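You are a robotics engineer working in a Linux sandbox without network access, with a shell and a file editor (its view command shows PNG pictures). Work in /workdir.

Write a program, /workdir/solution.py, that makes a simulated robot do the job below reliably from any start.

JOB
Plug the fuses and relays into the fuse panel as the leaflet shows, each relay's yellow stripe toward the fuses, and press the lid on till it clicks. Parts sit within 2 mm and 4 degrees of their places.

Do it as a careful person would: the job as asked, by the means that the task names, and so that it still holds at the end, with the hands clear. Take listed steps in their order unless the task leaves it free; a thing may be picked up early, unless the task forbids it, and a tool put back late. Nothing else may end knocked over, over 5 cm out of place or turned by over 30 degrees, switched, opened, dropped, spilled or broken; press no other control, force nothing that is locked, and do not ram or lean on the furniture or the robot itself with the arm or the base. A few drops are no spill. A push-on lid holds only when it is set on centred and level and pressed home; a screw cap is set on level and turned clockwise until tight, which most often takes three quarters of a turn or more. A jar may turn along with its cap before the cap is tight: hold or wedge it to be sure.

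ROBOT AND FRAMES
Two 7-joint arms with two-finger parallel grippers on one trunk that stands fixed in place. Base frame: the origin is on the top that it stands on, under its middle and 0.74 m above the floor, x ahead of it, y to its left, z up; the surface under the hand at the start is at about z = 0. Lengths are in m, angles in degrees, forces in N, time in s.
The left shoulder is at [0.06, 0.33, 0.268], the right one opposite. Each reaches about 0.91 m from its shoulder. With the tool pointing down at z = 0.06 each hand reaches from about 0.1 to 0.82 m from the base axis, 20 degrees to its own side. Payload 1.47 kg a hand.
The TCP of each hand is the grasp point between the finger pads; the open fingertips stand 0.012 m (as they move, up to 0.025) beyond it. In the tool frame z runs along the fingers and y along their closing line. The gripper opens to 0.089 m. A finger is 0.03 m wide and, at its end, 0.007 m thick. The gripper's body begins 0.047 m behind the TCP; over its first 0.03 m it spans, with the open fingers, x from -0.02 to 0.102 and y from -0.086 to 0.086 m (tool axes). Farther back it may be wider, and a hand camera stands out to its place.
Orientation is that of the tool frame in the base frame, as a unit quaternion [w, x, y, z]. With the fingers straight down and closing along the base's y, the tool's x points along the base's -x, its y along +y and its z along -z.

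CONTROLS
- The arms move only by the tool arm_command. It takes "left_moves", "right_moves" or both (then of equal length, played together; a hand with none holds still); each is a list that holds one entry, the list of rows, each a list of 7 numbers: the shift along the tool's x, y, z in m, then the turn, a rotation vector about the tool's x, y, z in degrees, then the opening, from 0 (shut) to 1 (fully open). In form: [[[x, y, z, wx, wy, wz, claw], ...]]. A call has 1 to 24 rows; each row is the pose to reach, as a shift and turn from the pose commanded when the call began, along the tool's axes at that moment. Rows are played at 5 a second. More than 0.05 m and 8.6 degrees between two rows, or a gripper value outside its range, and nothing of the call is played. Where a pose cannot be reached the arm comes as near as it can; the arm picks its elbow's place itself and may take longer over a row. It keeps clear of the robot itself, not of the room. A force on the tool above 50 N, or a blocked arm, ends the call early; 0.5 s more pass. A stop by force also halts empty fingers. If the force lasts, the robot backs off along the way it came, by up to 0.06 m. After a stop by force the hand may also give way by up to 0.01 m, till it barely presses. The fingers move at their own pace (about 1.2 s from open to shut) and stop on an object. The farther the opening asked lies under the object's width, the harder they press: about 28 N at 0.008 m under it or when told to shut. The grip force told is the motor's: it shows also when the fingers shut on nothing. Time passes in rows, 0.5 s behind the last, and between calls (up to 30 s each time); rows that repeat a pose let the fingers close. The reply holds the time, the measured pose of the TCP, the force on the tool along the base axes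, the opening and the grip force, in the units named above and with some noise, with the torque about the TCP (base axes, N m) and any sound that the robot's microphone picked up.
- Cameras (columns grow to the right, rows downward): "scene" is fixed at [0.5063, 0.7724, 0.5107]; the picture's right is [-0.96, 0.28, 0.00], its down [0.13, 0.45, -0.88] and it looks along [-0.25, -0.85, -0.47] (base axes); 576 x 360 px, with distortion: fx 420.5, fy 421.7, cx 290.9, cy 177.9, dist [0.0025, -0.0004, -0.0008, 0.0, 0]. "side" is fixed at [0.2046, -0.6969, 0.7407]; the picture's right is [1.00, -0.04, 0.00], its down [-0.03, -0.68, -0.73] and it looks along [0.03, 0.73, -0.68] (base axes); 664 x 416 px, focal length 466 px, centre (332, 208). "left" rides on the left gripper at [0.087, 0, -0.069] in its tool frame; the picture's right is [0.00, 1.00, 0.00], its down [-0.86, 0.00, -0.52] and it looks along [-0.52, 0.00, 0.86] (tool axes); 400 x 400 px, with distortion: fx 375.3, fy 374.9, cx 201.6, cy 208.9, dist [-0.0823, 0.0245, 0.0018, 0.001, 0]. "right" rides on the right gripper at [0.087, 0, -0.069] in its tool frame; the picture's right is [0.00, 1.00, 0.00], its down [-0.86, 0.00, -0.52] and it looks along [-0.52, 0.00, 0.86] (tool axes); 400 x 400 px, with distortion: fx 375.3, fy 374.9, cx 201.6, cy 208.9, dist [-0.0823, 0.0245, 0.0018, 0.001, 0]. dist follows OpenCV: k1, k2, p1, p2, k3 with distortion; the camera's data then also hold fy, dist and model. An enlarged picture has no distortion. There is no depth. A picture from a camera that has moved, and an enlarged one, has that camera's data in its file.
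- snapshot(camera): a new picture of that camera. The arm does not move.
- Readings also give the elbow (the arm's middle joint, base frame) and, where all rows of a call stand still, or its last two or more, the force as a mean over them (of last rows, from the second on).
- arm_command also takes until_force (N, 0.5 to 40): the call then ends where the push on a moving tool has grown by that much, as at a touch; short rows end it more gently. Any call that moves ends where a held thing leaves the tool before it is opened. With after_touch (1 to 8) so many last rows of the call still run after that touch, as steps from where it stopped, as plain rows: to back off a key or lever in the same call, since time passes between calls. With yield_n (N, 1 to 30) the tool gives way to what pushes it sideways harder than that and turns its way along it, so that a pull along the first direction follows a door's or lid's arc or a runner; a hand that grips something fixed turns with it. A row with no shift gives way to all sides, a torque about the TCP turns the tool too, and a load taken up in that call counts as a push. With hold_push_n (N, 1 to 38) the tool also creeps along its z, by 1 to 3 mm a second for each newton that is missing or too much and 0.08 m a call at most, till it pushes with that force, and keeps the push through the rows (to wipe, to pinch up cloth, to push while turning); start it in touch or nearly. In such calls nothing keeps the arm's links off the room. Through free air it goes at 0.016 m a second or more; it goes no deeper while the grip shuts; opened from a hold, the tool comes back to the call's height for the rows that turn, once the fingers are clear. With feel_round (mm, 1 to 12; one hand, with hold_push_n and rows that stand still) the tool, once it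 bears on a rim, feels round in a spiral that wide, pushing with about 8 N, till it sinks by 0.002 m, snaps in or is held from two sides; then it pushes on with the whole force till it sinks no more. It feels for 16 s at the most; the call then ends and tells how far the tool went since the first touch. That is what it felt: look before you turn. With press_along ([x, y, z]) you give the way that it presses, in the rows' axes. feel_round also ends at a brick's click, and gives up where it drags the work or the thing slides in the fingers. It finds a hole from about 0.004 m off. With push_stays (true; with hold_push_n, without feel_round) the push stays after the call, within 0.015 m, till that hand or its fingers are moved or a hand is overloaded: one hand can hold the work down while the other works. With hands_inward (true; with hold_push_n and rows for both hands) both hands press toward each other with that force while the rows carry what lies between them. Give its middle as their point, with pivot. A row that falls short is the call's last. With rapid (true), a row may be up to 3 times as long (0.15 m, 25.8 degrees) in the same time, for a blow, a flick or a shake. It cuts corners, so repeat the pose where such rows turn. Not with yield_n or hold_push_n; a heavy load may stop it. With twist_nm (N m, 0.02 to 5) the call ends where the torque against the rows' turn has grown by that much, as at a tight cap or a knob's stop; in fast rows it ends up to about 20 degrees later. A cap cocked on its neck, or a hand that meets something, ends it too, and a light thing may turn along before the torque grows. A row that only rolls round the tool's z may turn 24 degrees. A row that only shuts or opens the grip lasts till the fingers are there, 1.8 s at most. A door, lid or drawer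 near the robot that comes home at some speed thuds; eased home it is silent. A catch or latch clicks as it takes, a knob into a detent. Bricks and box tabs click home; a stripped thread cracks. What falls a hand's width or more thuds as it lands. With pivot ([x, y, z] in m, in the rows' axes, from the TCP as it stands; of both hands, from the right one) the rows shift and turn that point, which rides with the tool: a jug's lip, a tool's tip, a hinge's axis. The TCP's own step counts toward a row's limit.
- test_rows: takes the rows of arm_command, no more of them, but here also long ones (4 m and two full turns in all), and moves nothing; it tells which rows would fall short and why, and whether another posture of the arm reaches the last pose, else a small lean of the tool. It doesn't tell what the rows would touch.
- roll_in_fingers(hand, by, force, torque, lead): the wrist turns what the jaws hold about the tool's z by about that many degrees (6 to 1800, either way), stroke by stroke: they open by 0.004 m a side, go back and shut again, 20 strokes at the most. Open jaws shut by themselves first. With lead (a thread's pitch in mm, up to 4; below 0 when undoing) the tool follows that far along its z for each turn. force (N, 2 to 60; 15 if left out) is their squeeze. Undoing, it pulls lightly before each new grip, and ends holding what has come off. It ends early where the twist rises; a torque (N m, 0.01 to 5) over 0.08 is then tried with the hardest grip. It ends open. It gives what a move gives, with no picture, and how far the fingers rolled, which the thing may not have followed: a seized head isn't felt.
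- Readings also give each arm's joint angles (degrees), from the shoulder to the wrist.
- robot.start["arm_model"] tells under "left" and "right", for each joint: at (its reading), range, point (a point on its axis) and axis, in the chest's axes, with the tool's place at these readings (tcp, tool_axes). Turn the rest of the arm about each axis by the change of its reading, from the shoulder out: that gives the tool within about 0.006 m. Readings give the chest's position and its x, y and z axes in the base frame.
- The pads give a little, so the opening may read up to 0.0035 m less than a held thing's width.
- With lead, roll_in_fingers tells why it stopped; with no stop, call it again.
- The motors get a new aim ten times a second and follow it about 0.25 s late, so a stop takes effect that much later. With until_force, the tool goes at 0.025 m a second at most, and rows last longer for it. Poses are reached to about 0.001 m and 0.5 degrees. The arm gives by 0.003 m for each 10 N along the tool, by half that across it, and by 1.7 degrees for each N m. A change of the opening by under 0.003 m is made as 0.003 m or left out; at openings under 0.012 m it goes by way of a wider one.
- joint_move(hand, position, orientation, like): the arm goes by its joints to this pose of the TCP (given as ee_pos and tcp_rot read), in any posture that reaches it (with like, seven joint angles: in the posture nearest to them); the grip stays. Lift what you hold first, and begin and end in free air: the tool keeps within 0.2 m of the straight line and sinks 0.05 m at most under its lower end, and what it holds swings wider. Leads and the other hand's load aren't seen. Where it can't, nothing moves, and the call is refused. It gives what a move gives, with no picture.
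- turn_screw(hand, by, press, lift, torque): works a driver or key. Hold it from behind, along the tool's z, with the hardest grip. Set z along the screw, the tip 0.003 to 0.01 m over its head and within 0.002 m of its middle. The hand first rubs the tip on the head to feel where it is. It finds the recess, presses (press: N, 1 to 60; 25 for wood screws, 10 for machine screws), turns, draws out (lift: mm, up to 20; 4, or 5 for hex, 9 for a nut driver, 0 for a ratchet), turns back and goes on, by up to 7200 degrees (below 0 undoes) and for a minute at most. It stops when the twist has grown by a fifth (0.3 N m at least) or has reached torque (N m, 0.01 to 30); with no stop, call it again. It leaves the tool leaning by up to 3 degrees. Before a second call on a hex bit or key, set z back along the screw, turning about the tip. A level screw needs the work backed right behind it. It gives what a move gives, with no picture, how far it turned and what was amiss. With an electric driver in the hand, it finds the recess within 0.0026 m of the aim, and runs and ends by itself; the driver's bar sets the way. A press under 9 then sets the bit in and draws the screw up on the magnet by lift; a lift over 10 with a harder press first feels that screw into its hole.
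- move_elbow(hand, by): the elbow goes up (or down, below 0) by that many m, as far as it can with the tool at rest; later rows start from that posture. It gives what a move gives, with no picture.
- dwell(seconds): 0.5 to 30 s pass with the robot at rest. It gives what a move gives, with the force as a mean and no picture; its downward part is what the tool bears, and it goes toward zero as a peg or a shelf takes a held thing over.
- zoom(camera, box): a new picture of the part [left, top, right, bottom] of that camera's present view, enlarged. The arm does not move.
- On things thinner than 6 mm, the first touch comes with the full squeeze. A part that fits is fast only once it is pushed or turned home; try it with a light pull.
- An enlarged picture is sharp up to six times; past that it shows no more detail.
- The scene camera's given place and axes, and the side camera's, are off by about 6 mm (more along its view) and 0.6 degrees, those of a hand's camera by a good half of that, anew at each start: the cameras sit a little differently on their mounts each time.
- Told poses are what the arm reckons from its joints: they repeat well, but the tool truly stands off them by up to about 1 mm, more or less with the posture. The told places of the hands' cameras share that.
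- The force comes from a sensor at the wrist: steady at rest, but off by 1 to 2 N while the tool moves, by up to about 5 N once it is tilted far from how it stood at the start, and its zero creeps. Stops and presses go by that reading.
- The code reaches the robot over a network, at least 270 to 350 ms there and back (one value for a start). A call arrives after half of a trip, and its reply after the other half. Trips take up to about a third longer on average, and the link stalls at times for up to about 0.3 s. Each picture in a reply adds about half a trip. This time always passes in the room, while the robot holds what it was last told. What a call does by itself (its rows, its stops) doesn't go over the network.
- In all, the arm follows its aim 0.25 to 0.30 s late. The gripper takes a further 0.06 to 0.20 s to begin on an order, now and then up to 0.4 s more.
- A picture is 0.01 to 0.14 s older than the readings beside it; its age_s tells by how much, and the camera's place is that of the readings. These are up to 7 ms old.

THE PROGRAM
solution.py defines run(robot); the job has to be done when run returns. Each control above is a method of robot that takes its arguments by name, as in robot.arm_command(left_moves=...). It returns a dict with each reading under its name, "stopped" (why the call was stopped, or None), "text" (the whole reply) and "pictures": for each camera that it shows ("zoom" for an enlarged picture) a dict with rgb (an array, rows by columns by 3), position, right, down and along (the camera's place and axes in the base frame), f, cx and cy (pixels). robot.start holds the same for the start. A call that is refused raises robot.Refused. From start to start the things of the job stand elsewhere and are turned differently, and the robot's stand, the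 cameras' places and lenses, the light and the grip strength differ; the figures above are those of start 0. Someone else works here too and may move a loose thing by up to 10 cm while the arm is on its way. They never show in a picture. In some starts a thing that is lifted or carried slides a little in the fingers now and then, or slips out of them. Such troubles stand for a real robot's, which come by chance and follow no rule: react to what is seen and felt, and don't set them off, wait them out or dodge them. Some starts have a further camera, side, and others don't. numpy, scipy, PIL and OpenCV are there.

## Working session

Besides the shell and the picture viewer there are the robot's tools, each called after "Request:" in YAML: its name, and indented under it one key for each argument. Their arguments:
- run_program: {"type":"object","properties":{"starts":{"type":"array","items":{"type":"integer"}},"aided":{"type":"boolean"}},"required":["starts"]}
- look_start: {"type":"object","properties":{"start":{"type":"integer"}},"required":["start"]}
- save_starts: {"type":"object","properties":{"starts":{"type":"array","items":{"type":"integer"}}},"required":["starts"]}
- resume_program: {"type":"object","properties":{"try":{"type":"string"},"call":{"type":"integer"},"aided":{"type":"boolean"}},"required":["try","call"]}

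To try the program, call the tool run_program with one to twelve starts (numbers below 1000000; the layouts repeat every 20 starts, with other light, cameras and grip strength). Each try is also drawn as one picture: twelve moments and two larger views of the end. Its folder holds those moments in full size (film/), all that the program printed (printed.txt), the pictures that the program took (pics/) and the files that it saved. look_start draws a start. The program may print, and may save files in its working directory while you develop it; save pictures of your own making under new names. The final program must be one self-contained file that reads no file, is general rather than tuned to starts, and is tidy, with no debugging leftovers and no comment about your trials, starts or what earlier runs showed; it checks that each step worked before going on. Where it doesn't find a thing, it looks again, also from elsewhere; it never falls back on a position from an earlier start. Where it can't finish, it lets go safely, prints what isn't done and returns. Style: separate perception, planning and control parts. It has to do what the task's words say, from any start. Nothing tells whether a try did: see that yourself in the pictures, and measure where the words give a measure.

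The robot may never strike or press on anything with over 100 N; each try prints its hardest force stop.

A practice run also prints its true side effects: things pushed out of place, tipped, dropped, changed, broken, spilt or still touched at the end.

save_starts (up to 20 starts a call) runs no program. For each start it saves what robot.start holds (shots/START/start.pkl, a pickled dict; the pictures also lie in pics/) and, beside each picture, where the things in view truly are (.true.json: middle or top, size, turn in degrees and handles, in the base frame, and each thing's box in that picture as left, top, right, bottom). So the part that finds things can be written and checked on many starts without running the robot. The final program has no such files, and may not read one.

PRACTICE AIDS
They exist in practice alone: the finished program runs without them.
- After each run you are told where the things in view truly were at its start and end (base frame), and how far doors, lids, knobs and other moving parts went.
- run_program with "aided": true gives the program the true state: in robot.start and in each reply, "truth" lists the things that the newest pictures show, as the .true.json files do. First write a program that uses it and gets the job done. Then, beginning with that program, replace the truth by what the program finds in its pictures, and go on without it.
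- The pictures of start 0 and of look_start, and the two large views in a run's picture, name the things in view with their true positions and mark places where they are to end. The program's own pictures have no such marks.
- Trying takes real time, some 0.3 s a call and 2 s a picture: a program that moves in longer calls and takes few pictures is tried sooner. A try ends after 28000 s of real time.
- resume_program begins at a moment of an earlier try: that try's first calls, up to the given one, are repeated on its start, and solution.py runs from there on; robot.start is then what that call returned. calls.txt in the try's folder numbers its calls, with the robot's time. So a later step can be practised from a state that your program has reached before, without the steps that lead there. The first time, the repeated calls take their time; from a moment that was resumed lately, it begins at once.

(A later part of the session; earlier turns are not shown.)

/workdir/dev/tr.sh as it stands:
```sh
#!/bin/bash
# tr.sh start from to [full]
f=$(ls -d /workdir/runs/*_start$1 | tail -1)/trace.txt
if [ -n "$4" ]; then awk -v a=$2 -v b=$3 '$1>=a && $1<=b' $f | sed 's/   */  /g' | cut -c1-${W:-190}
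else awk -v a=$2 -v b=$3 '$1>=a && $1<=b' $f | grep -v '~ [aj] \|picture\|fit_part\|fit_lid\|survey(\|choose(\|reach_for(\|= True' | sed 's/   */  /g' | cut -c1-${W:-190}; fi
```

Request:
run_program:
  starts: [51,53,54,56,58,59,60,61,64,66,68,70]

```text
start 51: the program ran to its end; ended at 1363 s after 628 calls; force stops 0; side effects: none; picture: runs/017_start51/film.png
truly, at the start (base frame, m): maxi fuse middle [0.214, 0.195, 0.004], turned 112.0 degrees; maxi fuse middle [0.396, 0.3, 0.004], turned -84.0 degrees; maxi fuse middle [0.219, -0.045, 0.004], turned 119.0 degrees; maxi fuse middle [0.475, 0.303, 0.004], turned -132.0 degrees; maxi fuse middle [0.425, 0.238, 0.004], turned -174.0 degrees; maxi fuse middle [0.23, 0.025, 0.004], turned -36.0 degrees; plug-in relay middle [0.208, -0.203, 0.014], turned -110.0 degrees; plug-in relay middle [0.129, -0.071, 0.014], turned 28.0 degrees; plug-in relay middle [0.428, -0.055, 0.014], turned -8.0 degrees; plug-in relay middle [0.422, -0.164, 0.014], turned 53.0 degrees; fuse panel lid middle [0.44, 0.092, 0.031], turned -95.0 degrees; fuse leaflet middle [0.631, 0.05, 0.133], turned -88.0 degrees
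truly, at the end (base frame, m): maxi fuse middle [0.286, 0.097, 0.041], turned -90.0 degrees; maxi fuse middle [0.286, -0.027, 0.041], turned 90.0 degrees; maxi fuse middle [0.286, 0.035, 0.041], turned -90.0 degrees; maxi fuse middle [0.286, 0.128, 0.041], turned -90.0 degrees; maxi fuse middle [0.286, 0.066, 0.041], turned -90.0 degrees; maxi fuse middle [0.286, 0.004, 0.041], turned -90.0 degrees; plug-in relay middle [0.334, 0.073, 0.043], turned -90.0 degrees; plug-in relay middle [0.334, -0.02, 0.043], turned -91.0 degrees; plug-in relay middle [0.334, 0.12, 0.043], turned -90.0 degrees; plug-in relay middle [0.334, 0.027, 0.043], turned -90.0 degrees; fuse panel lid middle [0.31, 0.05, 0.058], turned -90.0 degrees; trailer hub middle [0.29, 0.685, 0.03], turned -90.0 degrees
R1: the relay was not between the fingers
F2: the fuse is not in the left hand
F6: the fuse is not in the left hand
F6: the fuse is not in the left hand
left [] calls 628 pics 135 t 1362.7 cpu 122

start 53: the program ran to its end; ended at 1134 s after 539 calls; force stops 0; side effects: none; picture: runs/017_start53/film.png
truly, at the start (base frame, m): maxi fuse middle [0.156, 0.171, 0.004], turned -36.0 degrees; maxi fuse middle [0.44, 0.076, 0.004], turned 168.0 degrees; maxi fuse middle [0.36, 0.183, 0.004], turned -4.0 degrees; maxi fuse middle [0.393, 0.131, 0.004], turned 18.0 degrees; maxi fuse middle [0.153, 0.282, 0.004], turned -35.0 degrees; maxi fuse middle [0.382, 0.061, 0.004], turned 126.0 degrees; plug-in relay middle [0.119, -0.194, 0.014], turned 108.0 degrees; plug-in relay middle [0.349, -0.379, 0.014], turned 17.0 degrees; plug-in relay middle [0.144, -0.058, 0.014], turned 77.0 degrees; plug-in relay middle [0.395, -0.298, 0.014], turned 16.0 degrees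; fuse panel lid middle [0.394, -0.094, 0.031], turned -86.0 degrees; fuse leaflet middle [0.592, -0.069, 0.133], turned -87.0 degrees
truly, at the end (base frame, m): maxi fuse middle [0.236, -0.003, 0.041], turned 90.0 degrees; maxi fuse middle [0.236, -0.127, 0.041], turned -90.0 degrees; maxi fuse middle [0.236, -0.065, 0.041], turned -90.0 degrees; maxi fuse middle [0.236, 0.028, 0.041], turned -90.0 degrees; maxi fuse middle [0.236, -0.034, 0.042], turned -90.0 degrees; maxi fuse middle [0.236, -0.096, 0.041], turned -90.0 degrees; plug-in relay middle [0.284, -0.027, 0.043], turned -89.0 degrees; plug-in relay middle [0.284, -0.12, 0.043], turned -90.0 degrees; plug-in relay middle [0.284, 0.02, 0.043], turned -90.0 degrees; plug-in relay middle [0.284, -0.073, 0.043], turned -90.0 degrees; fuse panel lid middle [0.26, -0.05, 0.058], turned -90.0 degrees; trailer hub middle [0.24, 0.585, 0.03], turned -90.0 degrees; hub leaflet middle [0.558, 0.75, 0.133], turned -90.0 degrees
F3: the fuse was not between the fingers
left [] calls 539 pics 108 t 1133.4 cpu 96

start 54: the program ran to its end; ended at 923 s after 385 calls; force stops 0; side effects: none; picture: runs/017_start54/film.png
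truly, at the start (base frame, m): maxi fuse middle [0.271, 0.202, 0.004], turned -68.0 degrees; maxi fuse middle [0.479, 0.112, 0.004], turned 75.0 degrees; maxi fuse middle [0.323, 0.193, 0.004], turned 82.0 degrees; maxi fuse middle [0.098, -0.007, 0.004], turned 146.0 degrees; maxi fuse middle [0.163, 0.142, 0.004], turned 2.0 degrees; maxi fuse middle [0.493, 0.016, 0.004], turned -123.0 degrees; plug-in relay middle [0.15, -0.239, 0.014], turned 73.0 degrees; plug-in relay middle [0.209, -0.313, 0.014], turned 45.0 degrees; plug-in relay middle [0.233, -0.213, 0.014], turned 115.0 degrees; plug-in relay middle [0.342, -0.525, 0.014], turned 7.0 degrees; fuse panel lid middle [0.44, -0.138, 0.031], turned -90.0 degrees; fuse leaflet middle [0.639, -0.133, 0.133], turned -89.0 degrees
truly, at the end (base frame, m): maxi fuse middle [0.271, 0.202, 0.004], turned -68.0 degrees; maxi fuse middle [0.479, 0.112, 0.004], turned 75.0 degrees; maxi fuse middle [0.323, 0.193, 0.004], turned 82.0 degrees; maxi fuse middle [0.098, -0.007, 0.004], turned 146.0 degrees; maxi fuse middle [0.163, 0.142, 0.004], turned 2.0 degrees; maxi fuse middle [0.493, 0.016, 0.004], turned -123.0 degrees; plug-in relay middle [0.224, -0.051, 0.014], turned 87.0 degrees; plug-in relay middle [0.209, -0.313, 0.014], turned 45.0 degrees; plug-in relay middle [0.334, -0.08, 0.043], turned -90.0 degrees; plug-in relay middle [0.342, -0.525, 0.014], turned 7.0 degrees; fuse panel lid middle [0.44, -0.138, 0.031], turned -90.0 degrees; trailer hub middle [0.29, 0.485, 0.03], turned -90.0 degrees; hub oil seal middle [0.25, 0.775, 0.005], turned -90.0 degrees; large taper bearing middle [0.265, 0.855, 0.008], turned -90.0 degrees; hub leaflet middle [0.608, 0.65, 0.133], turned -90.0 degrees
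R2: the relay was not between the fingers
R2: the fingers met something on their way down
R2: the fingers met something on their way down
R2: the fingers met something on their way down
R2: the fingers met something on their way down
R2: the fingers met something on their way down
R2: the fingers met something on their way down
Giving up: R2 failed 7 times. Not done: R2, R3, R4, F1, F2, F3, F4, F5, F6, lid.
left ['R2', 'R3', 'R4', 'F1', 'F2', 'F3', 'F4', 'F5', 'F6', 'lid'] calls 385 pics 152 t 922.5 cpu 174

start 56: the program ran to its end; ended at 1594 s after 735 calls; force stops 0; side effects: none; picture: runs/017_start56/film.png
truly, at the start (base frame, m): maxi fuse middle [0.093, 0.226, 0.004], turned 119.0 degrees; maxi fuse middle [0.221, -0.068, 0.004], turned 164.0 degrees; maxi fuse middle [0.147, -0.103, 0.004], turned 172.0 degrees; maxi fuse middle [0.147, 0.148, 0.004], turned -43.0 degrees; maxi fuse middle [0.446, 0.234, 0.004], turned 153.0 degrees; maxi fuse middle [0.213, 0.221, 0.004], turned 41.0 degrees; plug-in relay middle [0.422, -0.169, 0.014], turned 133.0 degrees; plug-in relay middle [0.191, -0.374, 0.014], turned 130.0 degrees; plug-in relay middle [0.141, -0.156, 0.014], turned 152.0 degrees; plug-in relay middle [0.31, -0.402, 0.014], turned 168.0 degrees; fuse panel lid middle [0.46, 0.02, 0.031], turned 93.0 degrees; fuse leaflet middle [0.644, -0.05, 0.133], turned -90.0 degrees
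truly, at the end (base frame, m): maxi fuse middle [0.286, -0.003, 0.041], turned 90.0 degrees; maxi fuse middle [0.286, -0.128, 0.041], turned -90.0 degrees; maxi fuse middle [0.286, -0.065, 0.041], turned -90.0 degrees; maxi fuse middle [0.286, 0.027, 0.041], turned -90.0 degrees; maxi fuse middle [0.286, -0.034, 0.041], turned -90.0 degrees; maxi fuse middle [0.286, -0.097, 0.041], turned -90.0 degrees; plug-in relay middle [0.334, -0.027, 0.043], turned -90.0 degrees; plug-in relay middle [0.334, -0.12, 0.043], turned -90.0 degrees; plug-in relay middle [0.334, 0.02, 0.043], turned -90.0 degrees; plug-in relay middle [0.334, -0.073, 0.043], turned -90.0 degrees; fuse panel lid middle [0.31, -0.05, 0.058], turned 90.0 degrees; trailer hub middle [0.29, 0.585, 0.03], turned -90.0 degrees
R1: the relay is not in the left hand
R2: the relay has slid too far for handing over
F2: the fuse is not in the right hand
left [] calls 735 pics 172 t 1594.1 cpu 166

start 58: the program ran to its end; ended at 1238 s after 586 calls; force stops 0; side effects: none; picture: runs/017_start58/film.png
truly, at the start (base frame, m): maxi fuse middle [0.091, 0.186, 0.004], turned 122.0 degrees; maxi fuse middle [0.223, 0.097, 0.004], turned 145.0 degrees; maxi fuse middle [0.39, 0.134, 0.004], turned -153.0 degrees; maxi fuse middle [0.336, 0.392, 0.004], turned -136.0 degrees; maxi fuse middle [0.475, 0.195, 0.004], turned -27.0 degrees; maxi fuse middle [0.415, 0.232, 0.004], turned 178.0 degrees; plug-in relay middle [0.499, -0.186, 0.014], turned 128.0 degrees; plug-in relay middle [0.184, -0.088, 0.014], turned 100.0 degrees; plug-in relay middle [0.101, -0.177, 0.014], turned -126.0 degrees; plug-in relay middle [0.259, -0.297, 0.014], turned 125.0 degrees; fuse panel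 lid middle [0.466, -0.009, 0.031], turned -92.0 degrees; fuse leaflet middle [0.643, 0.002, 0.133], turned -88.0 degrees
truly, at the end (base frame, m): maxi fuse middle [0.286, 0.097, 0.041], turned -90.0 degrees; maxi fuse middle [0.286, -0.027, 0.041], turned -90.0 degrees; maxi fuse middle [0.286, 0.035, 0.041], turned -90.0 degrees; maxi fuse middle [0.286, 0.128, 0.041], turned -90.0 degrees; maxi fuse middle [0.286, 0.066, 0.042], turned -90.0 degrees; maxi fuse middle [0.286, 0.004, 0.041], turned -90.0 degrees; plug-in relay middle [0.334, 0.073, 0.043], turned -90.0 degrees; plug-in relay middle [0.334, -0.02, 0.043], turned -90.0 degrees; plug-in relay middle [0.334, 0.12, 0.043], turned -90.0 degrees; plug-in relay middle [0.334, 0.027, 0.043], turned -90.0 degrees; fuse panel lid middle [0.31, 0.05, 0.058], turned -90.0 degrees; trailer hub middle [0.29, 0.685, 0.03], turned -90.0 degrees
R3: the relay was not between the fingers
left [] calls 586 pics 119 t 1238.3 cpu 109

start 59: the program ran to its end; ended at 1392 s after 657 calls; force stops 0; side effects: none; picture: runs/017_start59/film.png
truly, at the start (base frame, m): maxi fuse middle [0.496, 0.252, 0.004], turned -118.0 degrees; maxi fuse middle [0.087, 0.103, 0.004], turned -136.0 degrees; maxi fuse middle [0.468, 0.183, 0.004], turned 85.0 degrees; maxi fuse middle [0.227, 0.036, 0.004], turned -171.0 degrees; maxi fuse middle [0.189, 0.122, 0.004], turned 104.0 degrees; maxi fuse middle [0.233, -0.029, 0.004], turned -83.0 degrees; plug-in relay middle [0.212, -0.237, 0.014], turned -156.0 degrees; plug-in relay middle [0.321, -0.29, 0.014], turned 109.0 degrees; plug-in relay middle [0.323, -0.085, 0.014], turned -82.0 degrees; plug-in relay middle [0.433, -0.112, 0.014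], turned 176.0 degrees; fuse panel lid middle [0.433, 0.025, 0.031], turned -95.0 degrees; fuse leaflet middle [0.635, 0.12, 0.133], turned -91.0 degrees
truly, at the end (base frame, m): maxi fuse middle [0.286, 0.096, 0.041], turned -90.0 degrees; maxi fuse middle [0.286, -0.028, 0.041], turned -90.0 degrees; maxi fuse middle [0.286, 0.034, 0.041], turned -90.0 degrees; maxi fuse middle [0.286, 0.127, 0.041], turned -90.0 degrees; maxi fuse middle [0.286, 0.065, 0.041], turned -90.0 degrees; maxi fuse middle [0.286, 0.003, 0.041], turned -90.0 degrees; plug-in relay middle [0.334, 0.073, 0.043], turned -90.0 degrees; plug-in relay middle [0.334, -0.02, 0.043], turned -90.0 degrees; plug-in relay middle [0.334, 0.12, 0.043], turned -90.0 degrees; plug-in relay middle [0.334, 0.027, 0.043], turned -90.0 degrees; fuse panel lid middle [0.31, 0.05, 0.058], turned -90.0 degrees; trailer hub middle [0.29, 0.685, 0.03], turned -90.0 degrees
R4: the relay has slid too far for handing over
F1: the fuse was not between the fingers
left [] calls 657 pics 148 t 1391.4 cpu 138

start 60: the program ran to its end; ended at 1510 s after 685 calls; force stops 0; side effects: none; picture: runs/017_start60/film.png
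truly, at the start (base frame, m): maxi fuse middle [0.472, 0.114, 0.004], turned -44.0 degrees; maxi fuse middle [0.456, 0.228, 0.004], turned -180.0 degrees; maxi fuse middle [0.362, 0.309, 0.004], turned -51.0 degrees; maxi fuse middle [0.089, 0.062, 0.004], turned 164.0 degrees; maxi fuse middle [0.196, 0.205, 0.004], turned 136.0 degrees; maxi fuse middle [0.4, 0.105, 0.004], turned 137.0 degrees; plug-in relay middle [0.173, -0.29, 0.014], turned -91.0 degrees; plug-in relay middle [0.457, -0.324, 0.014], turned -85.0 degrees; plug-in relay middle [0.225, 0.014, 0.014], turned 19.0 degrees; plug-in relay middle [0.212, -0.131, 0.014], turned 17.0 degrees; fuse panel lid middle [0.428, -0.055, 0.031], turned -92.0 degrees; fuse leaflet middle [0.639, -0.127, 0.133], turned -87.0 degrees
truly, at the end (base frame, m): maxi fuse middle [0.286, -0.003, 0.041], turned -90.0 degrees; maxi fuse middle [0.286, -0.127, 0.041], turned -90.0 degrees; maxi fuse middle [0.286, -0.065, 0.041], turned -90.0 degrees; maxi fuse middle [0.286, 0.028, 0.041], turned -90.0 degrees; maxi fuse middle [0.286, -0.034, 0.041], turned -90.0 degrees; maxi fuse middle [0.286, -0.096, 0.041], turned -90.0 degrees; plug-in relay middle [0.334, -0.027, 0.043], turned -90.0 degrees; plug-in relay middle [0.334, -0.12, 0.043], turned -90.0 degrees; plug-in relay middle [0.334, 0.02, 0.043], turned -90.0 degrees; plug-in relay middle [0.334, -0.074, 0.043], turned -90.0 degrees; fuse panel lid middle [0.31, -0.05, 0.058], turned -90.0 degrees; trailer hub middle [0.29, 0.585, 0.03], turned -90.0 degrees
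R4: the relay is not in the right hand
R4: the relay is not in the right hand
F2: the fuse is not in the left hand
left [] calls 685 pics 154 t 1509.7 cpu 145

start 61: the program ran to its end; ended at 1105 s after 531 calls; force stops 0; side effects: none; picture: runs/017_start61/film.png
truly, at the start (base frame, m): maxi fuse middle [0.262, 0.075, 0.01], turned 86.0 degrees; maxi fuse middle [0.331, 0.072, 0.004], turned -101.0 degrees; maxi fuse middle [0.106, -0.112, 0.004], turned -44.0 degrees; maxi fuse middle [0.349, 0.293, 0.004], turned 14.0 degrees; maxi fuse middle [0.439, 0.146, 0.004], turned -75.0 degrees; maxi fuse middle [0.376, 0.187, 0.004], turned -127.0 degrees; plug-in relay middle [0.123, -0.171, 0.014], turned -80.0 degrees; plug-in relay middle [0.4, -0.392, 0.014], turned -138.0 degrees; plug-in relay middle [0.34, -0.279, 0.014], turned 117.0 degrees; plug-in relay middle [0.409, -0.282, 0.014], turned 4.0 degrees; fuse panel lid middle [0.413, -0.075, 0.031], turned -94.0 degrees; fuse leaflet middle [0.6, -0.074, 0.133], turned -89.0 degrees
truly, at the end (base frame, m): maxi fuse middle [0.236, -0.003, 0.041], turned -90.0 degrees; maxi fuse middle [0.236, -0.127, 0.041], turned -90.0 degrees; maxi fuse middle [0.236, -0.065, 0.041], turned -90.0 degrees; maxi fuse middle [0.236, 0.028, 0.041], turned -90.0 degrees; maxi fuse middle [0.236, -0.035, 0.041], turned -90.0 degrees; maxi fuse middle [0.236, -0.096, 0.041], turned -90.0 degrees; plug-in relay middle [0.284, -0.027, 0.043], turned -90.0 degrees; plug-in relay middle [0.284, -0.12, 0.043], turned -90.0 degrees; plug-in relay middle [0.284, 0.02, 0.043], turned -90.0 degrees; plug-in relay middle [0.284, -0.073, 0.043], turned -90.0 degrees; fuse panel lid middle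 [0.26, -0.05, 0.058], turned -90.0 degrees; trailer hub middle [0.24, 0.585, 0.03], turned -90.0 degrees; hub leaflet middle [0.558, 0.75, 0.133], turned -90.0 degrees
left [] calls 531 pics 102 t 1104.7 cpu 100

start 64: the program ran to its end; ended at 1116 s after 468 calls; force stops 0; side effects: none; picture: runs/017_start64/film.png
truly, at the start (base frame, m): maxi fuse middle [0.159, 0.059, 0.004], turned 3.0 degrees; maxi fuse middle [0.165, -0.089, 0.004], turned -64.0 degrees; maxi fuse middle [0.459, 0.196, 0.004], turned -31.0 degrees; maxi fuse middle [0.135, 0.128, 0.004], turned 111.0 degrees; maxi fuse middle [0.452, 0.129, 0.004], turned 64.0 degrees; maxi fuse middle [0.215, 0.111, 0.004], turned -97.0 degrees; plug-in relay middle [0.282, 0.075, 0.015], turned 173.0 degrees; plug-in relay middle [0.231, -0.374, 0.014], turned 94.0 degrees; plug-in relay middle [0.155, -0.254, 0.014], turned 172.0 degrees; plug-in relay middle [0.497, -0.247, 0.014], turned 45.0 degrees; fuse panel lid middle [0.43, -0.077, 0.031], turned -87.0 degrees; fuse leaflet middle [0.646, -0.047, 0.133], turned -91.0 degrees
truly, at the end (base frame, m): 
R4: the relay is not in the right hand
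R4: a relay is not where it was seen
R4: a relay is not where it was seen
R4: a relay is not where it was seen
R4: a relay is not where it was seen
R4: a relay is not where it was seen
R4: a relay is not where it was seen
Giving up: R4 failed 7 times. Not done: R4, F1, F2, F3, F4, F5, F6, lid.
left ['R4', 'F1', 'F2', 'F3', 'F4', 'F5', 'F6', 'lid'] calls 468 pics 159 t 1115.9 cpu 205

start 66: the program ran to its end; ended at 1196 s after 571 calls; force stops 0; side effects: none; picture: runs/017_start66/film.png
truly, at the start (base frame, m): maxi fuse middle [0.16, 0.246, 0.004], turned -24.0 degrees; maxi fuse middle [0.169, 0.141, 0.004], turned -60.0 degrees; maxi fuse middle [0.235, 0.104, 0.004], turned 91.0 degrees; maxi fuse middle [0.418, 0.19, 0.004], turned 161.0 degrees; maxi fuse middle [0.427, 0.289, 0.004], turned 124.0 degrees; maxi fuse middle [0.214, 0.032, 0.004], turned -60.0 degrees; plug-in relay middle [0.103, -0.109, 0.014], turned 141.0 degrees; plug-in relay middle [0.404, -0.103, 0.014], turned 126.0 degrees; plug-in relay middle [0.207, -0.167, 0.014], turned 125.0 degrees; plug-in relay middle [0.258, -0.084, 0.014], turned -89.0 degrees; fuse panel lid middle [0.431, 0.044, 0.031], turned -91.0 degrees; fuse leaflet middle [0.625, -0.024, 0.133], turned -89.0 degrees
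truly, at the end (base frame, m): maxi fuse middle [0.286, 0.097, 0.041], turned -90.0 degrees; maxi fuse middle [0.286, -0.028, 0.041], turned -90.0 degrees; maxi fuse middle [0.286, 0.034, 0.041], turned -90.0 degrees; maxi fuse middle [0.286, 0.127, 0.041], turned -90.0 degrees; maxi fuse middle [0.286, 0.065, 0.041], turned -90.0 degrees; maxi fuse middle [0.286, 0.003, 0.041], turned -90.0 degrees; plug-in relay middle [0.334, 0.073, 0.043], turned -90.0 degrees; plug-in relay middle [0.334, -0.02, 0.043], turned -91.0 degrees; plug-in relay middle [0.334, 0.12, 0.043], turned -90.0 degrees; plug-in relay middle [0.334, 0.027, 0.043], turned -90.0 degrees; fuse panel lid middle [0.31, 0.05, 0.058], turned -90.0 degrees; trailer hub middle [0.29, 0.685, 0.03], turned -90.0 degrees
left [] calls 571 pics 106 t 1195.5 cpu 103

start 68: the program ran to its end; ended at 1216 s after 562 calls; force stops 0; side effects: none; picture: runs/017_start68/film.png
truly, at the start (base frame, m): maxi fuse middle [0.178, 0.237, 0.004], turned 166.0 degrees; maxi fuse middle [0.144, -0.022, 0.004], turned 75.0 degrees; maxi fuse middle [0.491, 0.134, 0.004], turned -103.0 degrees; maxi fuse middle [0.252, 0.075, 0.004], turned 123.0 degrees; maxi fuse middle [0.227, -0.011, 0.004], turned 123.0 degrees; maxi fuse middle [0.428, 0.205, 0.004], turned -110.0 degrees; plug-in relay middle [0.437, -0.201, 0.014], turned 108.0 degrees; plug-in relay middle [0.359, -0.17, 0.014], turned -176.0 degrees; plug-in relay middle [0.215, -0.202, 0.014], turned 147.0 degrees; plug-in relay middle [0.533, -0.215, 0.014], turned -147.0 degrees; fuse panel lid middle [0.455, -0.05, 0.031], turned -90.0 degrees; fuse leaflet middle [0.636, 0.041, 0.133], turned -94.0 degrees
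truly, at the end (base frame, m): maxi fuse middle [0.286, -0.003, 0.041], turned -90.0 degrees; maxi fuse middle [0.286, -0.127, 0.041], turned -90.0 degrees; maxi fuse middle [0.286, -0.065, 0.042], turned -90.0 degrees; maxi fuse middle [0.286, 0.028, 0.041], turned -90.0 degrees; maxi fuse middle [0.286, -0.034, 0.041], turned -90.0 degrees; maxi fuse middle [0.286, -0.096, 0.041], turned -90.0 degrees; plug-in relay middle [0.334, -0.027, 0.043], turned -90.0 degrees; plug-in relay middle [0.334, -0.12, 0.043], turned -90.0 degrees; plug-in relay middle [0.334, 0.02, 0.043], turned -90.0 degrees; plug-in relay middle [0.334, -0.073, 0.043], turned -90.0 degrees; fuse panel lid middle [0.31, -0.05, 0.058], turned -90.0 degrees; trailer hub middle [0.29, 0.585, 0.03], turned -90.0 degrees
R3: a relay is not where it was seen
left [] calls 562 pics 117 t 1215.4 cpu 114

start 70: the program ran to its end; ended at 1058 s after 497 calls; force stops 0; side effects: none; picture: runs/017_start70/film.png
truly, at the start (base frame, m): maxi fuse middle [0.11, 0.126, 0.004], turned 176.0 degrees; maxi fuse middle [0.254, 0.248, 0.004], turned -52.0 degrees; maxi fuse middle [0.439, 0.234, 0.004], turned -57.0 degrees; maxi fuse middle [0.218, 0.123, 0.004], turned 28.0 degrees; maxi fuse middle [0.467, 0.106, 0.004], turned 83.0 degrees; maxi fuse middle [0.404, 0.108, 0.004], turned 162.0 degrees; plug-in relay middle [0.406, -0.199, 0.014], turned -75.0 degrees; plug-in relay middle [0.18, -0.207, 0.014], turned -45.0 degrees; plug-in relay middle [0.154, -0.04, 0.014], turned -63.0 degrees; plug-in relay middle [0.429, -0.386, 0.014], turned 33.0 degrees; fuse panel lid middle [0.432, -0.046, 0.031], turned -95.0 degrees; fuse leaflet middle [0.634, 0.027,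 0.133], turned -86.0 degrees
truly, at the end (base frame, m): maxi fuse middle [0.286, -0.003, 0.041], turned -90.0 degrees; maxi fuse middle [0.286, -0.127, 0.041], turned -90.0 degrees; maxi fuse middle [0.286, -0.065, 0.041], turned -90.0 degrees; maxi fuse middle [0.286, 0.028, 0.041], turned -90.0 degrees; maxi fuse middle [0.286, -0.034, 0.041], turned -90.0 degrees; maxi fuse middle [0.286, -0.096, 0.041], turned -90.0 degrees; plug-in relay middle [0.334, -0.027, 0.043], turned -90.0 degrees; plug-in relay middle [0.334, -0.12, 0.043], turned -90.0 degrees; plug-in relay middle [0.334, 0.02, 0.043], turned -90.0 degrees; plug-in relay middle [0.334, -0.073, 0.043], turned -90.0 degrees; fuse panel lid middle [0.31, -0.05, 0.058], turned -90.0 degrees
left [] calls 497 pics 94 t 1057.5 cpu 79
```

```bash
cd /workdir && grep -n '!!' runs/017_start54/trace.txt | cut -c1-150 | head -12; W=170 dev/tr.sh 54 95 175 | head -120
```

```text
292: 176  403.9     !! pick: the relay was not between the fingers
293: 176  403.9   !! fetch: the relay was not between the fingers
362: 211  489.8         !! come_down: the fingers met something on their way down
363: 211  489.8       !! reach_for: the fingers met something on their way down
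364: 211  489.8     !! pick: the fingers met something on their way down
365: 211  489.8   !! fetch: the fingers met something on their way down
433: 245  575.7         !! come_down: the fingers met something on their way down
434: 245  575.7       !! reach_for: the fingers met something on their way down
435: 245  575.7     !! pick: the fingers met something on their way down
436: 245  575.7   !! fetch: the fingers met something on their way down
502: 279  661.0         !! come_down: the fingers met something on their way down
503: 279  661.0       !! reach_for: the fingers met something on their way down
  96  212.2  choose_part(R1) = [relay@[235, -217, 14],relay@[205, -316, 14],16.37]
  96  212.2  = relay@[235, -217, 14]
  96  212.2  pick(relay@[235, -217, 14], [])
  96  212.2  make_room(relay@[235, -217, 14])
  96  212.2  pick(relay@[235, -217, 14], [6])
  99  227.4  confirm(right, relay@[235, -217, 14])
 100  227.4  come_down(right, P[223.7, -216.3, 28.7][35.0, -161.6, 4.6])
 102  232.9  = [right,G(c2.4 w37 o49)]
 104  237.4  = right
 104  237.4  lay_down(right)
 109  248.4  choose_part(R1) = [relay@[165, -125, 14],relay@[205, -316, 14],16.44]
 109  248.4  inspect(relay@[165, -125, 14])
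 115  263.1  choose_part(R1) = [relay@[165, -125, 14],relay@[205, -316, 14],16.16]
 115  263.1  = relay@[165, -125, 14]
 115  263.1  pick(relay@[165, -125, 14], [G(c0.3 w28 o41)])
 118  275.3  confirm(right, relay@[165, -125, 14])
 119  275.3  come_down(right, P[150.0, -117.4, 30.0][-44.4, -174.4, -0.0])
 121  280.7  = [right,G(c0.3 w28 o41)]
 123  284.6  = right
 123  284.6  choose_part(R1) = [relay@[165, -125, 14],relay@[205, -316, 14],15.84]
 123  284.6  hand_over(right)
 128  294.2  fit_held([v42,v43], relay, P[299.9, -0.1, 180.1][-100.7, 100.7, 41.8], P[-4.2, -0.0, 16.6][-69.3, 69.3, -69.3]) = [0.726,P[-5.1, -0.2, 16.0][-69.4, 69.3, -69
 128  294.2  find_stripe(v43, P[300.1, 14.9, 172.5][135.1, -0.1, 0.1]) = P[300.1, 14.9, 172.5][135.1, -0.1, 0.1]
 134  306.1  = left
 134  306.1  = left
 134  306.1  plug(left, R1)
 138  319.4  line_up(left, P[334.2, -79.7, 37.0][180.0, 0.1, 0.0])
 140  319.4  fit_held([v44,v45], relay, P[334.7, -80.0, 119.0][-0.5, 179.9, -0.4], P[-0.3, -0.0, 36.7][-0.1, 0.0, -180.0]) = [0.6914,P[0.8, 0.3, 35.6][-0.3, 0.0, -180.0]]
 140  319.4  push_home(left, P[334.8, -79.9, 72.6][-0.1, 179.8, 0.0], 0.012)
 146  333.6 persist(R2)
 147  334.9  fetch(R2)
 147  334.9  choose_part(R2) = [relay@[148, -244, 14],relay@[205, -316, 14],11.12]
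 147  334.9  = relay@[148, -244, 14]
 147  334.9  pick(relay@[148, -244, 14], [G(c0.3 w28 o41)])
 147  334.9  make_room(relay@[148, -244, 14])
 147  334.9  pick(relay@[148, -244, 14], [14])
 152  350.5  confirm(right, relay@[148, -244, 14])
 153  350.5  come_down(right, P[150.4, -236.5, 30.2][126.2, 95.8, -33.7])
 155  356.0  = [right,G(c2.0 w28 o40)]
 157  359.9  = right
 157  359.9  lay_down(right)
 162  371.9  choose_part(R2) = [relay@[190, -151, 14],relay@[205, -316, 14],10.88]
 162  371.9  inspect(relay@[190, -151, 14])
 168  383.1  choose_part(R2) = [relay@[190, -149, 14],relay@[205, -316, 14],10.62]
 168  383.1  = relay@[190, -149, 14]
 168  383.1  pick(relay@[190, -149, 14], [G(c0.3 w28 o41)])
 171  394.2  confirm(right, relay@[190, -149, 14])
 172  394.2  come_down(right, P[187.3, -133.0, 30.0][-115.9, -137.7, -0.0])
 174  400.0  = [right,G(c0.3 w28 o41)]
```

```bash
cd /workdir && cat src/36_parts.py src/40_scene.py src/34_fit.py
```

```text
# --------------------------------------------------------------------------------------------------
# Perception: the loose parts
# --------------------------------------------------------------------------------------------------


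@dataclass
class Patch:
    """An evenly coloured, roughly oblong area of a picture."""
    strength: float
    pixel: np.ndarray
    sides: np.ndarray
    heading: np.ndarray


def find_patches(view, height, short, long):
    """Patches that stand out from the table and whose sides lie in two ranges, strongest first."""
    scale = view.pixels_per_metre(view.at_height([view.centre], height)[0])
    tones = blur(tones_of(view), 0.8)
    slope = length(np.concatenate(np.gradient(tones, axis=(0, 1)), -1), axis=-1)
    table = np.median(tones.reshape(-1, 3), axis=0)
    patches = []
    for level in np.geomspace(0.2, 0.015, 12):
        _, labels, stats, middles = cv2.connectedComponentsWithStats(
            (slope < level).astype(np.uint8), connectivity=4)
        areas = stats[:, 4] / scale ** 2
        for label in np.flatnonzero((areas > 110 * MM ** 2) & (areas < short[1] * long[1])):
            left, top, width, tall, _ = stats[label]
            window = np.s_[top:top + tall, left:left + width]
            inside = labels[window] == label
            corners = cv2.boxPoints(cv2.minAreaRect(np.argwhere(inside.T)))
            edges = sorted(np.diff(corners[:3], axis=0), key=length)
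            sides = (length(edges, axis=1) + 1) / scale
            fullness = areas[label] / sides.prod()
            if fullness > 0.62 and short[0] < sides[0] < short[1] and long[0] < sides[1] < long[1]:
                contrast = length((np.median(tones[window][inside], axis=0) - table) * [0.4, 1, 1])
                patches.append(Patch(min(contrast, 0.4) * level ** 0.5 * fullness, middles[label],
                                     sides, edges[1]))
    kept = []
    for patch in sorted(patches, key=lambda patch: -patch.strength):
        if all(length(patch.pixel - other.pixel) > 0.016 * scale for other in kept):
            kept.append(patch)
    return kept


OUTLINES = {kind: Outline(kind.boxes) for kind in (FUSE, RELAY)}
# How far a thing may be off a guess, along and about x, y and z.
LOOSE = np.array([5 * MM] * 3 + [8] * 3)
STANDING = np.array([5 * MM, 5 * MM, 0.5 * MM, 0.2, 0.2, 5])
SLIDING = np.array([3 * MM, 0.4 * MM, 3 * MM, 0.05, 0.3, 0.05])
PIVOTING = np.array([3 * MM, 0.4 * MM, 3 * MM, 0.05, 6, 0.05])


def own_slack(slack, pose):
    """The same slack in the axes of a pose."""
    return np.sqrt(np.square(slack).reshape(2, 3) @ pose[:3, :3] ** 2).ravel()


def rate_part(kind, pictures, pose):
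    """How well the pictures bear a part out; what is hidden counts a little against it."""
    rates, shares = np.array([agreement(OUTLINES[kind], picture, pose) for picture in pictures]).T
    return rates @ shares / max(shares.sum(), 0.7)


def fit_part(views, place, kinds, reach=0.016):
    """The part that rests near a place, in any way: how well it fits, its kind and its pose."""
    pictures = [EdgePicture(view, place) for view in views]
    offsets = level_offsets(reach, 2 * MM, (0, 4 * MM))
    slack = LOOSE if len(views) > 1 else LOOSE * [1, 1, 1, 0.5, 0.5, 0.5]
    fits = []
    for kind in kinds:
        poses = [kind.resting(rest, place, yaw) for rest, span in kind.rests for yaw in range(0, span, 10)]
        for rough in search(OUTLINES[kind], pictures, poses, offsets, 4):
            for roll in range(0, 360 if kind is RELAY else 1, 90):
                pose = refine(OUTLINES[kind], pictures, rough @ turn(Z, roll), slack)
                fits.append((rate_part(kind, pictures, pose), kind, pose))
    return max(fits, key=lambda fit: fit[0])


def refit_part(views, kind, pose, level):
    """A closer fit near a known pose, on the table if it is level: how well it fits and the pose."""
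    middle = apply(pose, kind.middle)
    pictures = [EdgePicture(view, middle) for view in views]
    pose = kind.levelled(pose) if level else pose
    slack = own_slack(STANDING if level else LOOSE / 6, pose)
    turned = [about(middle, turn(Z, yaw)) @ pose for yaw in range(-9, 10, 3)]
    fits = [refine(OUTLINES[kind], pictures, rough, slack) for rough in
            [pose, *search(OUTLINES[kind], pictures, turned, level_offsets(8 * MM, MM), 2)]]
    return max(((rate_part(kind, pictures, fit), fit) for fit in fits), key=lambda entry: entry[0])


def fit_held(views, kind, tcp, in_hand):
    """How a part sits in a hand, in which it may have slid: how well that fits and the pose.

    It counts as having pivoted between the pads only if that fits clearly better.
    """
    def best(angles, slack):
        turned = [tcp @ about(middle, turn(Y, angle)) @ in_hand for angle in angles]
        fits = [refine(OUTLINES[kind], pictures, rough, own_slack(slack, in_hand)) for rough in
                [tcp @ in_hand, *search(OUTLINES[kind], pictures, turned, offsets, 3)]]
        return max(((rate_part(kind, pictures, fit), inverse(tcp) @ fit) for fit in fits),
                   key=lambda entry: entry[0])

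    pictures = [EdgePicture(view, apply(tcp @ in_hand, kind.middle)) for view in views]
    middle = apply(in_hand, kind.middle)
    offsets = level_offsets(0.010, MM) @ tcp[:3, [0, 2, 1]].T
    straight, pivoted = best([0], SLIDING), best(range(-24, 25, 4), PIVOTING)
    return pivoted if pivoted[0] > straight[0] + 0.04 else straight


def face_points(pose, reach_x, reach_y):
    return plane_grid(pose, reach_x, reach_y, MM).reshape(-1, 3)


def colour_at(view, points, percentile=50):
    return np.percentile(view.sample(points[None])[0], percentile, axis=0)


def sample_colour(view, kind, pose):
    """The colour of a part's upper face and the brightness of the table round it, or None."""
    body = kind.body.moved(pose)
    axis = abs(pose[2, :3]).argmax()
    local = grid(*[[np.sign(pose[2, k]) * half] if k == axis else np.linspace(-1, 1, 9) * (half - 2 * MM)
                   for k, half in enumerate(body.half)])
    face = apply(body.pose, local.reshape(-1, 3))
    ring = level_offsets(0.039, 3 * MM) + body.pose[:3, 3] * [1, 1, 0]
    ring = ring[view.shows(ring) & (body.distance(ring) > 8 * MM) & ~body.hides(view.eye, ring)]
    if view.shows(face).mean() < 0.9 or len(ring) < 30:
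        return None
    return colour_at(view, face), colour_at(view, ring, 65)[1]


def find_stripe(view, pose):
    """A relay's pose, turned about its pins so that the stripe is on its -x side, or None."""
    turned = [pose @ turn(Z, roll) for roll in range(0, 360, 90)]
    yellow = []
    for guess in turned:
        points = face_points(guess @ shift((-0.0098, 0, -RELAY.size[2])), MM, 0.004)
        red, green, blue = colour_at(view, points) + 20
        yellow.append(np.log(min(red, green) / blue))
    second, first = np.sort(yellow)[-2:]
    return turned[np.argmax(yellow)] if first - second > 0.15 else None
# --------------------------------------------------------------------------------------------------
# Perception: what is known of the scene
# --------------------------------------------------------------------------------------------------


@dataclass(eq=False)
class Part:
    """A fuse or a relay: level if it rests on the table alone, known if its pose is sure.

    It keeps the samples of its colour, the sockets it did not latch in, and where it was laid down.
    """
    kind: Kind
    pose: np.ndarray
    samples: list = field(default_factory=list)
    misfits: list = field(default_factory=list)
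    laid_at: list = field(default_factory=list)
    level: bool = False
    known: bool = False

    @property
    def middle(self):
        return apply(self.pose, self.kind.middle)

    def boxes(self):
        return [box.moved(self.pose) for box in self.kind.boxes]

    def corners(self):
        return apply(self.pose, self.kind.corners)

    def note_colour(self, view):
        sample = sample_colour(view, self.kind, self.pose)
        if sample is not None:
            self.samples.append(sample)


@dataclass
class Scene:
    panel: np.ndarray = None
    lid: np.ndarray = None
    leaflet: np.ndarray = None
    trays: list = field(default_factory=list)
    plan: dict = field(default_factory=dict)
    loose: list = field(default_factory=list)
    forgotten: list = field(default_factory=list)
    seated: dict = field(default_factory=dict)

    def add(self, part):
        """Take in a part that was found; if one lay there before, this is the same one."""
        for old in self.forgotten:
            if old.kind is part.kind and length((old.middle - part.middle)[:2]) < 0.025:
                part.misfits, part.laid_at = old.misfits, old.laid_at
        self.loose.append(part)

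    def forget_parts(self):
        self.forgotten, self.loose = self.loose or self.forgotten, []

    def socket(self, name):
        """The pose of a part that is pressed home."""
        return self.panel @ shift(SOCKETS[name]) @ PINS_DOWN

    def supports(self):
        """All that a part could come to lie on."""
        boxes = [TRAY.moved(tray) for tray in self.trays]
        boxes += [part.kind.body.moved(part.pose) for part in self.seated.values()]
        if self.panel is not None:
            boxes += [box.moved(self.panel) for box in PANEL_BOXES]
        if self.lid is not None:
            boxes += [LID_SHELL.moved(self.lid), LID_HANDLE.moved(self.lid)]
        return boxes

    def tall_things(self):
        return ROBOT_BODY + ([] if self.leaflet is None else [LEAFLET_STAND.moved(self.leaflet)])

    def fixtures(self):
        return self.supports() + self.tall_things()

    def obstacles(self, but=None):
        return self.fixtures() + [box for part in self.loose if part is not but for box in part.boxes()]

    def could_lean(self, part):
        """Whether a part lies so close to something that it need not rest on the table alone."""
        return clearance(self.obstacles(but=part), apply(part.pose, part.kind.surface)) < 4 * MM

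    def missing(self, kind):
        """How many parts of a kind are neither seated nor known to lie about."""
        known = [*self.loose, *self.seated.values()]
        return sum(name[0] == kind.letter for name in SOCKETS) - sum(part.kind is kind for part in known)

    def is_complete(self):
        return self.lid is not None and not self.missing(FUSE) and not self.missing(RELAY)

    def accounts_for(self, place):
        """Whether a known part is at a place."""
        return any(length((part.middle - place)[:2]) < 0.022 for part in [*self.loose, *self.seated.values()])

    def floor_under(self, place):
        return max([0] + [box.top for box in self.supports()
                          if 0.01 < box.top < place[2] and box.distance(np.r_[place[:2], box.top]) < MM])

    def ground_at(self, view, pixel):
        """The place under a part that shows at a pixel: on the table or on top of something."""
        for box in sorted(self.supports(), key=lambda box: -box.top):
            place = view.at_height([pixel], box.top + 0.012)[0] - 0.012 * Z
            if box.top > 0.01 and box.distance(place - MM * Z) < 0:
                return place
        return view.at_height([pixel], 0.015)[0] * [1, 1, 0]

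# --------------------------------------------------------------------------------------------------
# Perception: fitting the edges of a known shape to pictures
# --------------------------------------------------------------------------------------------------

DIRECTIONS = 8
OPPONENT = np.array([[0.25, 0.25, 0.25], [0.7, -0.7, 0], [0.35, 0.35, -0.7]], np.float32)


def tones_of(view):
    """The picture in lightness and two hues, scaled so that hue counts for more than shadows."""
    return np.log(view.rgb.astype(np.float32) + 20) @ OPPONENT.T


class EdgePicture:
    """A view prepared for finding edges near a place."""

    def __init__(self, view, place):
        self.view = view
        self.per_mm = view.pixels_per_metre(np.asarray(place)) * MM
        tones = blur(tones_of(view), max(0.7, 0.25 * self.per_mm))
        self.slopes = [slope * self.per_mm for slope in np.gradient(tones, axis=(1, 0))]
        self.faint = 0.03 + 1.5 * np.median(length(self.slopes[0], axis=-1))

    def clearness(self, slope):
        """From 0 for no edge to 1 for a clear one."""
        return slope ** 2 / (slope ** 2 + (2 * self.faint) ** 2)

    def evidence(self, reach):
        """For each direction, how clear the best edge within reach of each pixel is."""
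        size = 2 * round(reach / MM * self.per_mm) + 1
        disc = cv2.getStructuringElement(cv2.MORPH_ELLIPSE, (size, size))
        across = [length(np.cos(a) * self.slopes[1] - np.sin(a) * self.slopes[0], axis=-1)
                  for a in np.arange(DIRECTIONS) * np.pi / DIRECTIONS]
        maps = [np.maximum(across[k] - 1.5 * across[k - DIRECTIONS // 2], 0) for k in range(DIRECTIONS)]
        return np.array([blur(cv2.dilate(self.clearness(m), disc), size / 4) for m in maps])

    def profiles(self, points, tangents, normals, offsets):
        """How steeply the picture changes across edges, at offsets from each of their points."""
        lines = points[:, None] + offsets[:, None] * normals[:, None]
        pixels = self.view.project(lines)
        along = self.view.project(points + MM * tangents) - self.view.project(points)
        along /= length(along, axis=1, keepdims=True) + 1e-9
        du, dv = (read_pixels(slope, pixels) for slope in self.slopes)
        cos, sin = along[:, 0, None, None], along[:, 1, None, None]
        return np.maximum(length(cos * dv - sin * du, axis=-1)
                          - 1.5 * length(cos * du + sin * dv, axis=-1), 0)


class Outline:
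    """The edges of some boxes as rows of points. Of a thin box only the silhouette counts."""

    def __init__(self, boxes, spacing=2 * MM):
        self.boxes = boxes
        rows = []
        for box in boxes:
            axes = box.pose[:3, :3].T
            for k, one, other in itertools.product(range(3), (-1, 1), (-1, 1)):
                i, j = (k + 1) % 3, (k + 2) % 3
                count = min(int(2 * box.half[k] / spacing), 30)
                for along in (np.arange(count) + 0.5 - count / 2) / (count + 0.5) * 2 * box.half[k]:
                    point = (box.pose[:3, 3] + along * axes[k] + one * box.half[i] * axes[i]
                             + other * box.half[j] * axes[j])
                    rows.append([*point, *axes[k], *one * axes[i], *other * axes[j],
                                 0.3 * (box.half.min() > MM)])
        rows = np.array(rows)
        self.points, self.tangents, self.crease_weight = rows[:, :3], rows[:, 3:6], rows[:, 12]
        self.faces = rows[:, 6:12].reshape(-1, 2, 3)

    def turned_to(self, view, pose):
        """The edge points that face a camera: places, tangents, normals in the picture, weights."""
        eye = apply(inverse(pose), view.eye)
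        sight = eye - self.points
        facing = np.einsum("nkd,nd->nk", self.faces, sight) > 0
        weights = np.where(facing.all(1), self.crease_weight, facing.any(1))
        keep = np.flatnonzero(weights)
        for box in self.boxes:
            keep = keep[~box.hides(eye, self.points[keep])]
        normals = np.cross(self.tangents[keep], sight[keep]) / length(sight[keep], axis=1)[:, None]
        foreshortening = length(normals, axis=1) + 1e-9
        rotation = pose[:3, :3].T
        return (apply(pose, self.points[keep]), self.tangents[keep] @ rotation,
                normals @ rotation / foreshortening[:, None], weights[keep] * foreshortening)

    def seen(self, view, pose):
        """The same, without what lies out of the picture or behind other things."""
        edges = self.turned_to(view, pose)
        shown = view.shows(edges[0])
        return [column[shown] for column in edges]


def search(outline, pictures, poses, offsets, count):
    """The best few of the given poses, each moved by the offset that suits it best."""
    evidence = [picture.evidence(1.2 * MM) for picture in pictures]
    found = []
    for pose in poses:
        scores = np.zeros(len(offsets))
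        for picture, maps in zip(pictures, evidence):
            view = picture.view
            points, tangents, _, weights = outline.turned_to(view, pose)
            pixels = view.project(points)
            along = view.project(points + MM * tangents) - pixels
            bins = np.round(np.arctan2(along[:, 1], along[:, 0]) / np.pi * DIRECTIONS).astype(int)
            middle = points.mean(0)
            moved = pixels + (view.project(middle + offsets) - view.project(middle))[:, None]
            moved = np.clip(moved + 0.5, 0, view.size - 1).astype(int)
            scores += maps[bins % DIRECTIONS, moved[..., 1], moved[..., 0]] @ weights / weights.sum()
        found.append((scores.max(), shift(offsets[scores.argmax()]) @ pose))
    return [pose for _, pose in sorted(found, key=lambda entry: -entry[0])[:count]]


def refine(outline, pictures, pose, slack, windows=(2, 1.5, 1.2, 0.9, 0.7, 0.5, 0.5)):
    """Draw a pose onto the edges in the pictures.

    The slack tells how far it may plausibly move along and about its own axes.
    """
    start = pose
    for window in windows:
        offsets = np.linspace(-2.5, 2.5, 31) * window * MM
        stiffness = np.diag(1 / np.square(slack))
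        pull = stiffness @ -step_between(start, pose)
        for picture in pictures:
            points, tangents, normals, weights = outline.seen(picture.view, pose)
            if not len(points):
                continue
            slopes = picture.profiles(points, tangents, normals, offsets)
            nearness = np.exp(-0.5 * (offsets / (window * MM)) ** 2)
            votes = (slopes * nearness ** 0.5) ** 4 + 1e-12
            gaps = votes @ offsets / votes.sum(1)
            weights = weights * picture.clearness((slopes * nearness).max(1)) / (0.8 * MM) ** 2
            weights /= 1 + (gaps / (window * MM)) ** 2
            ways = normals @ pose[:3, :3]
            rows = np.c_[ways, np.radians(np.cross(apply(inverse(pose), points), ways))]
            stiffness += rows.T @ (rows * weights[:, None])
            pull += rows.T @ (weights * gaps)
        pose = pose @ step_pose(np.linalg.solve(stiffness, pull))
    return pose


def agreement(outline, picture, pose):
    """The share of the outline that the picture bears out, and the share of it that is in view."""
    points, tangents, normals, weights = outline.seen(picture.view, pose)
    if not len(points):
        return 0.0, 0.0
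    slopes = picture.profiles(points, tangents, normals, np.linspace(-0.4, 0.4, 5) * MM)
    whole = outline.turned_to(picture.view, pose)[3].sum()
    return picture.clearness(slopes.max(1)) @ weights / weights.sum(), weights.sum() / whole
```

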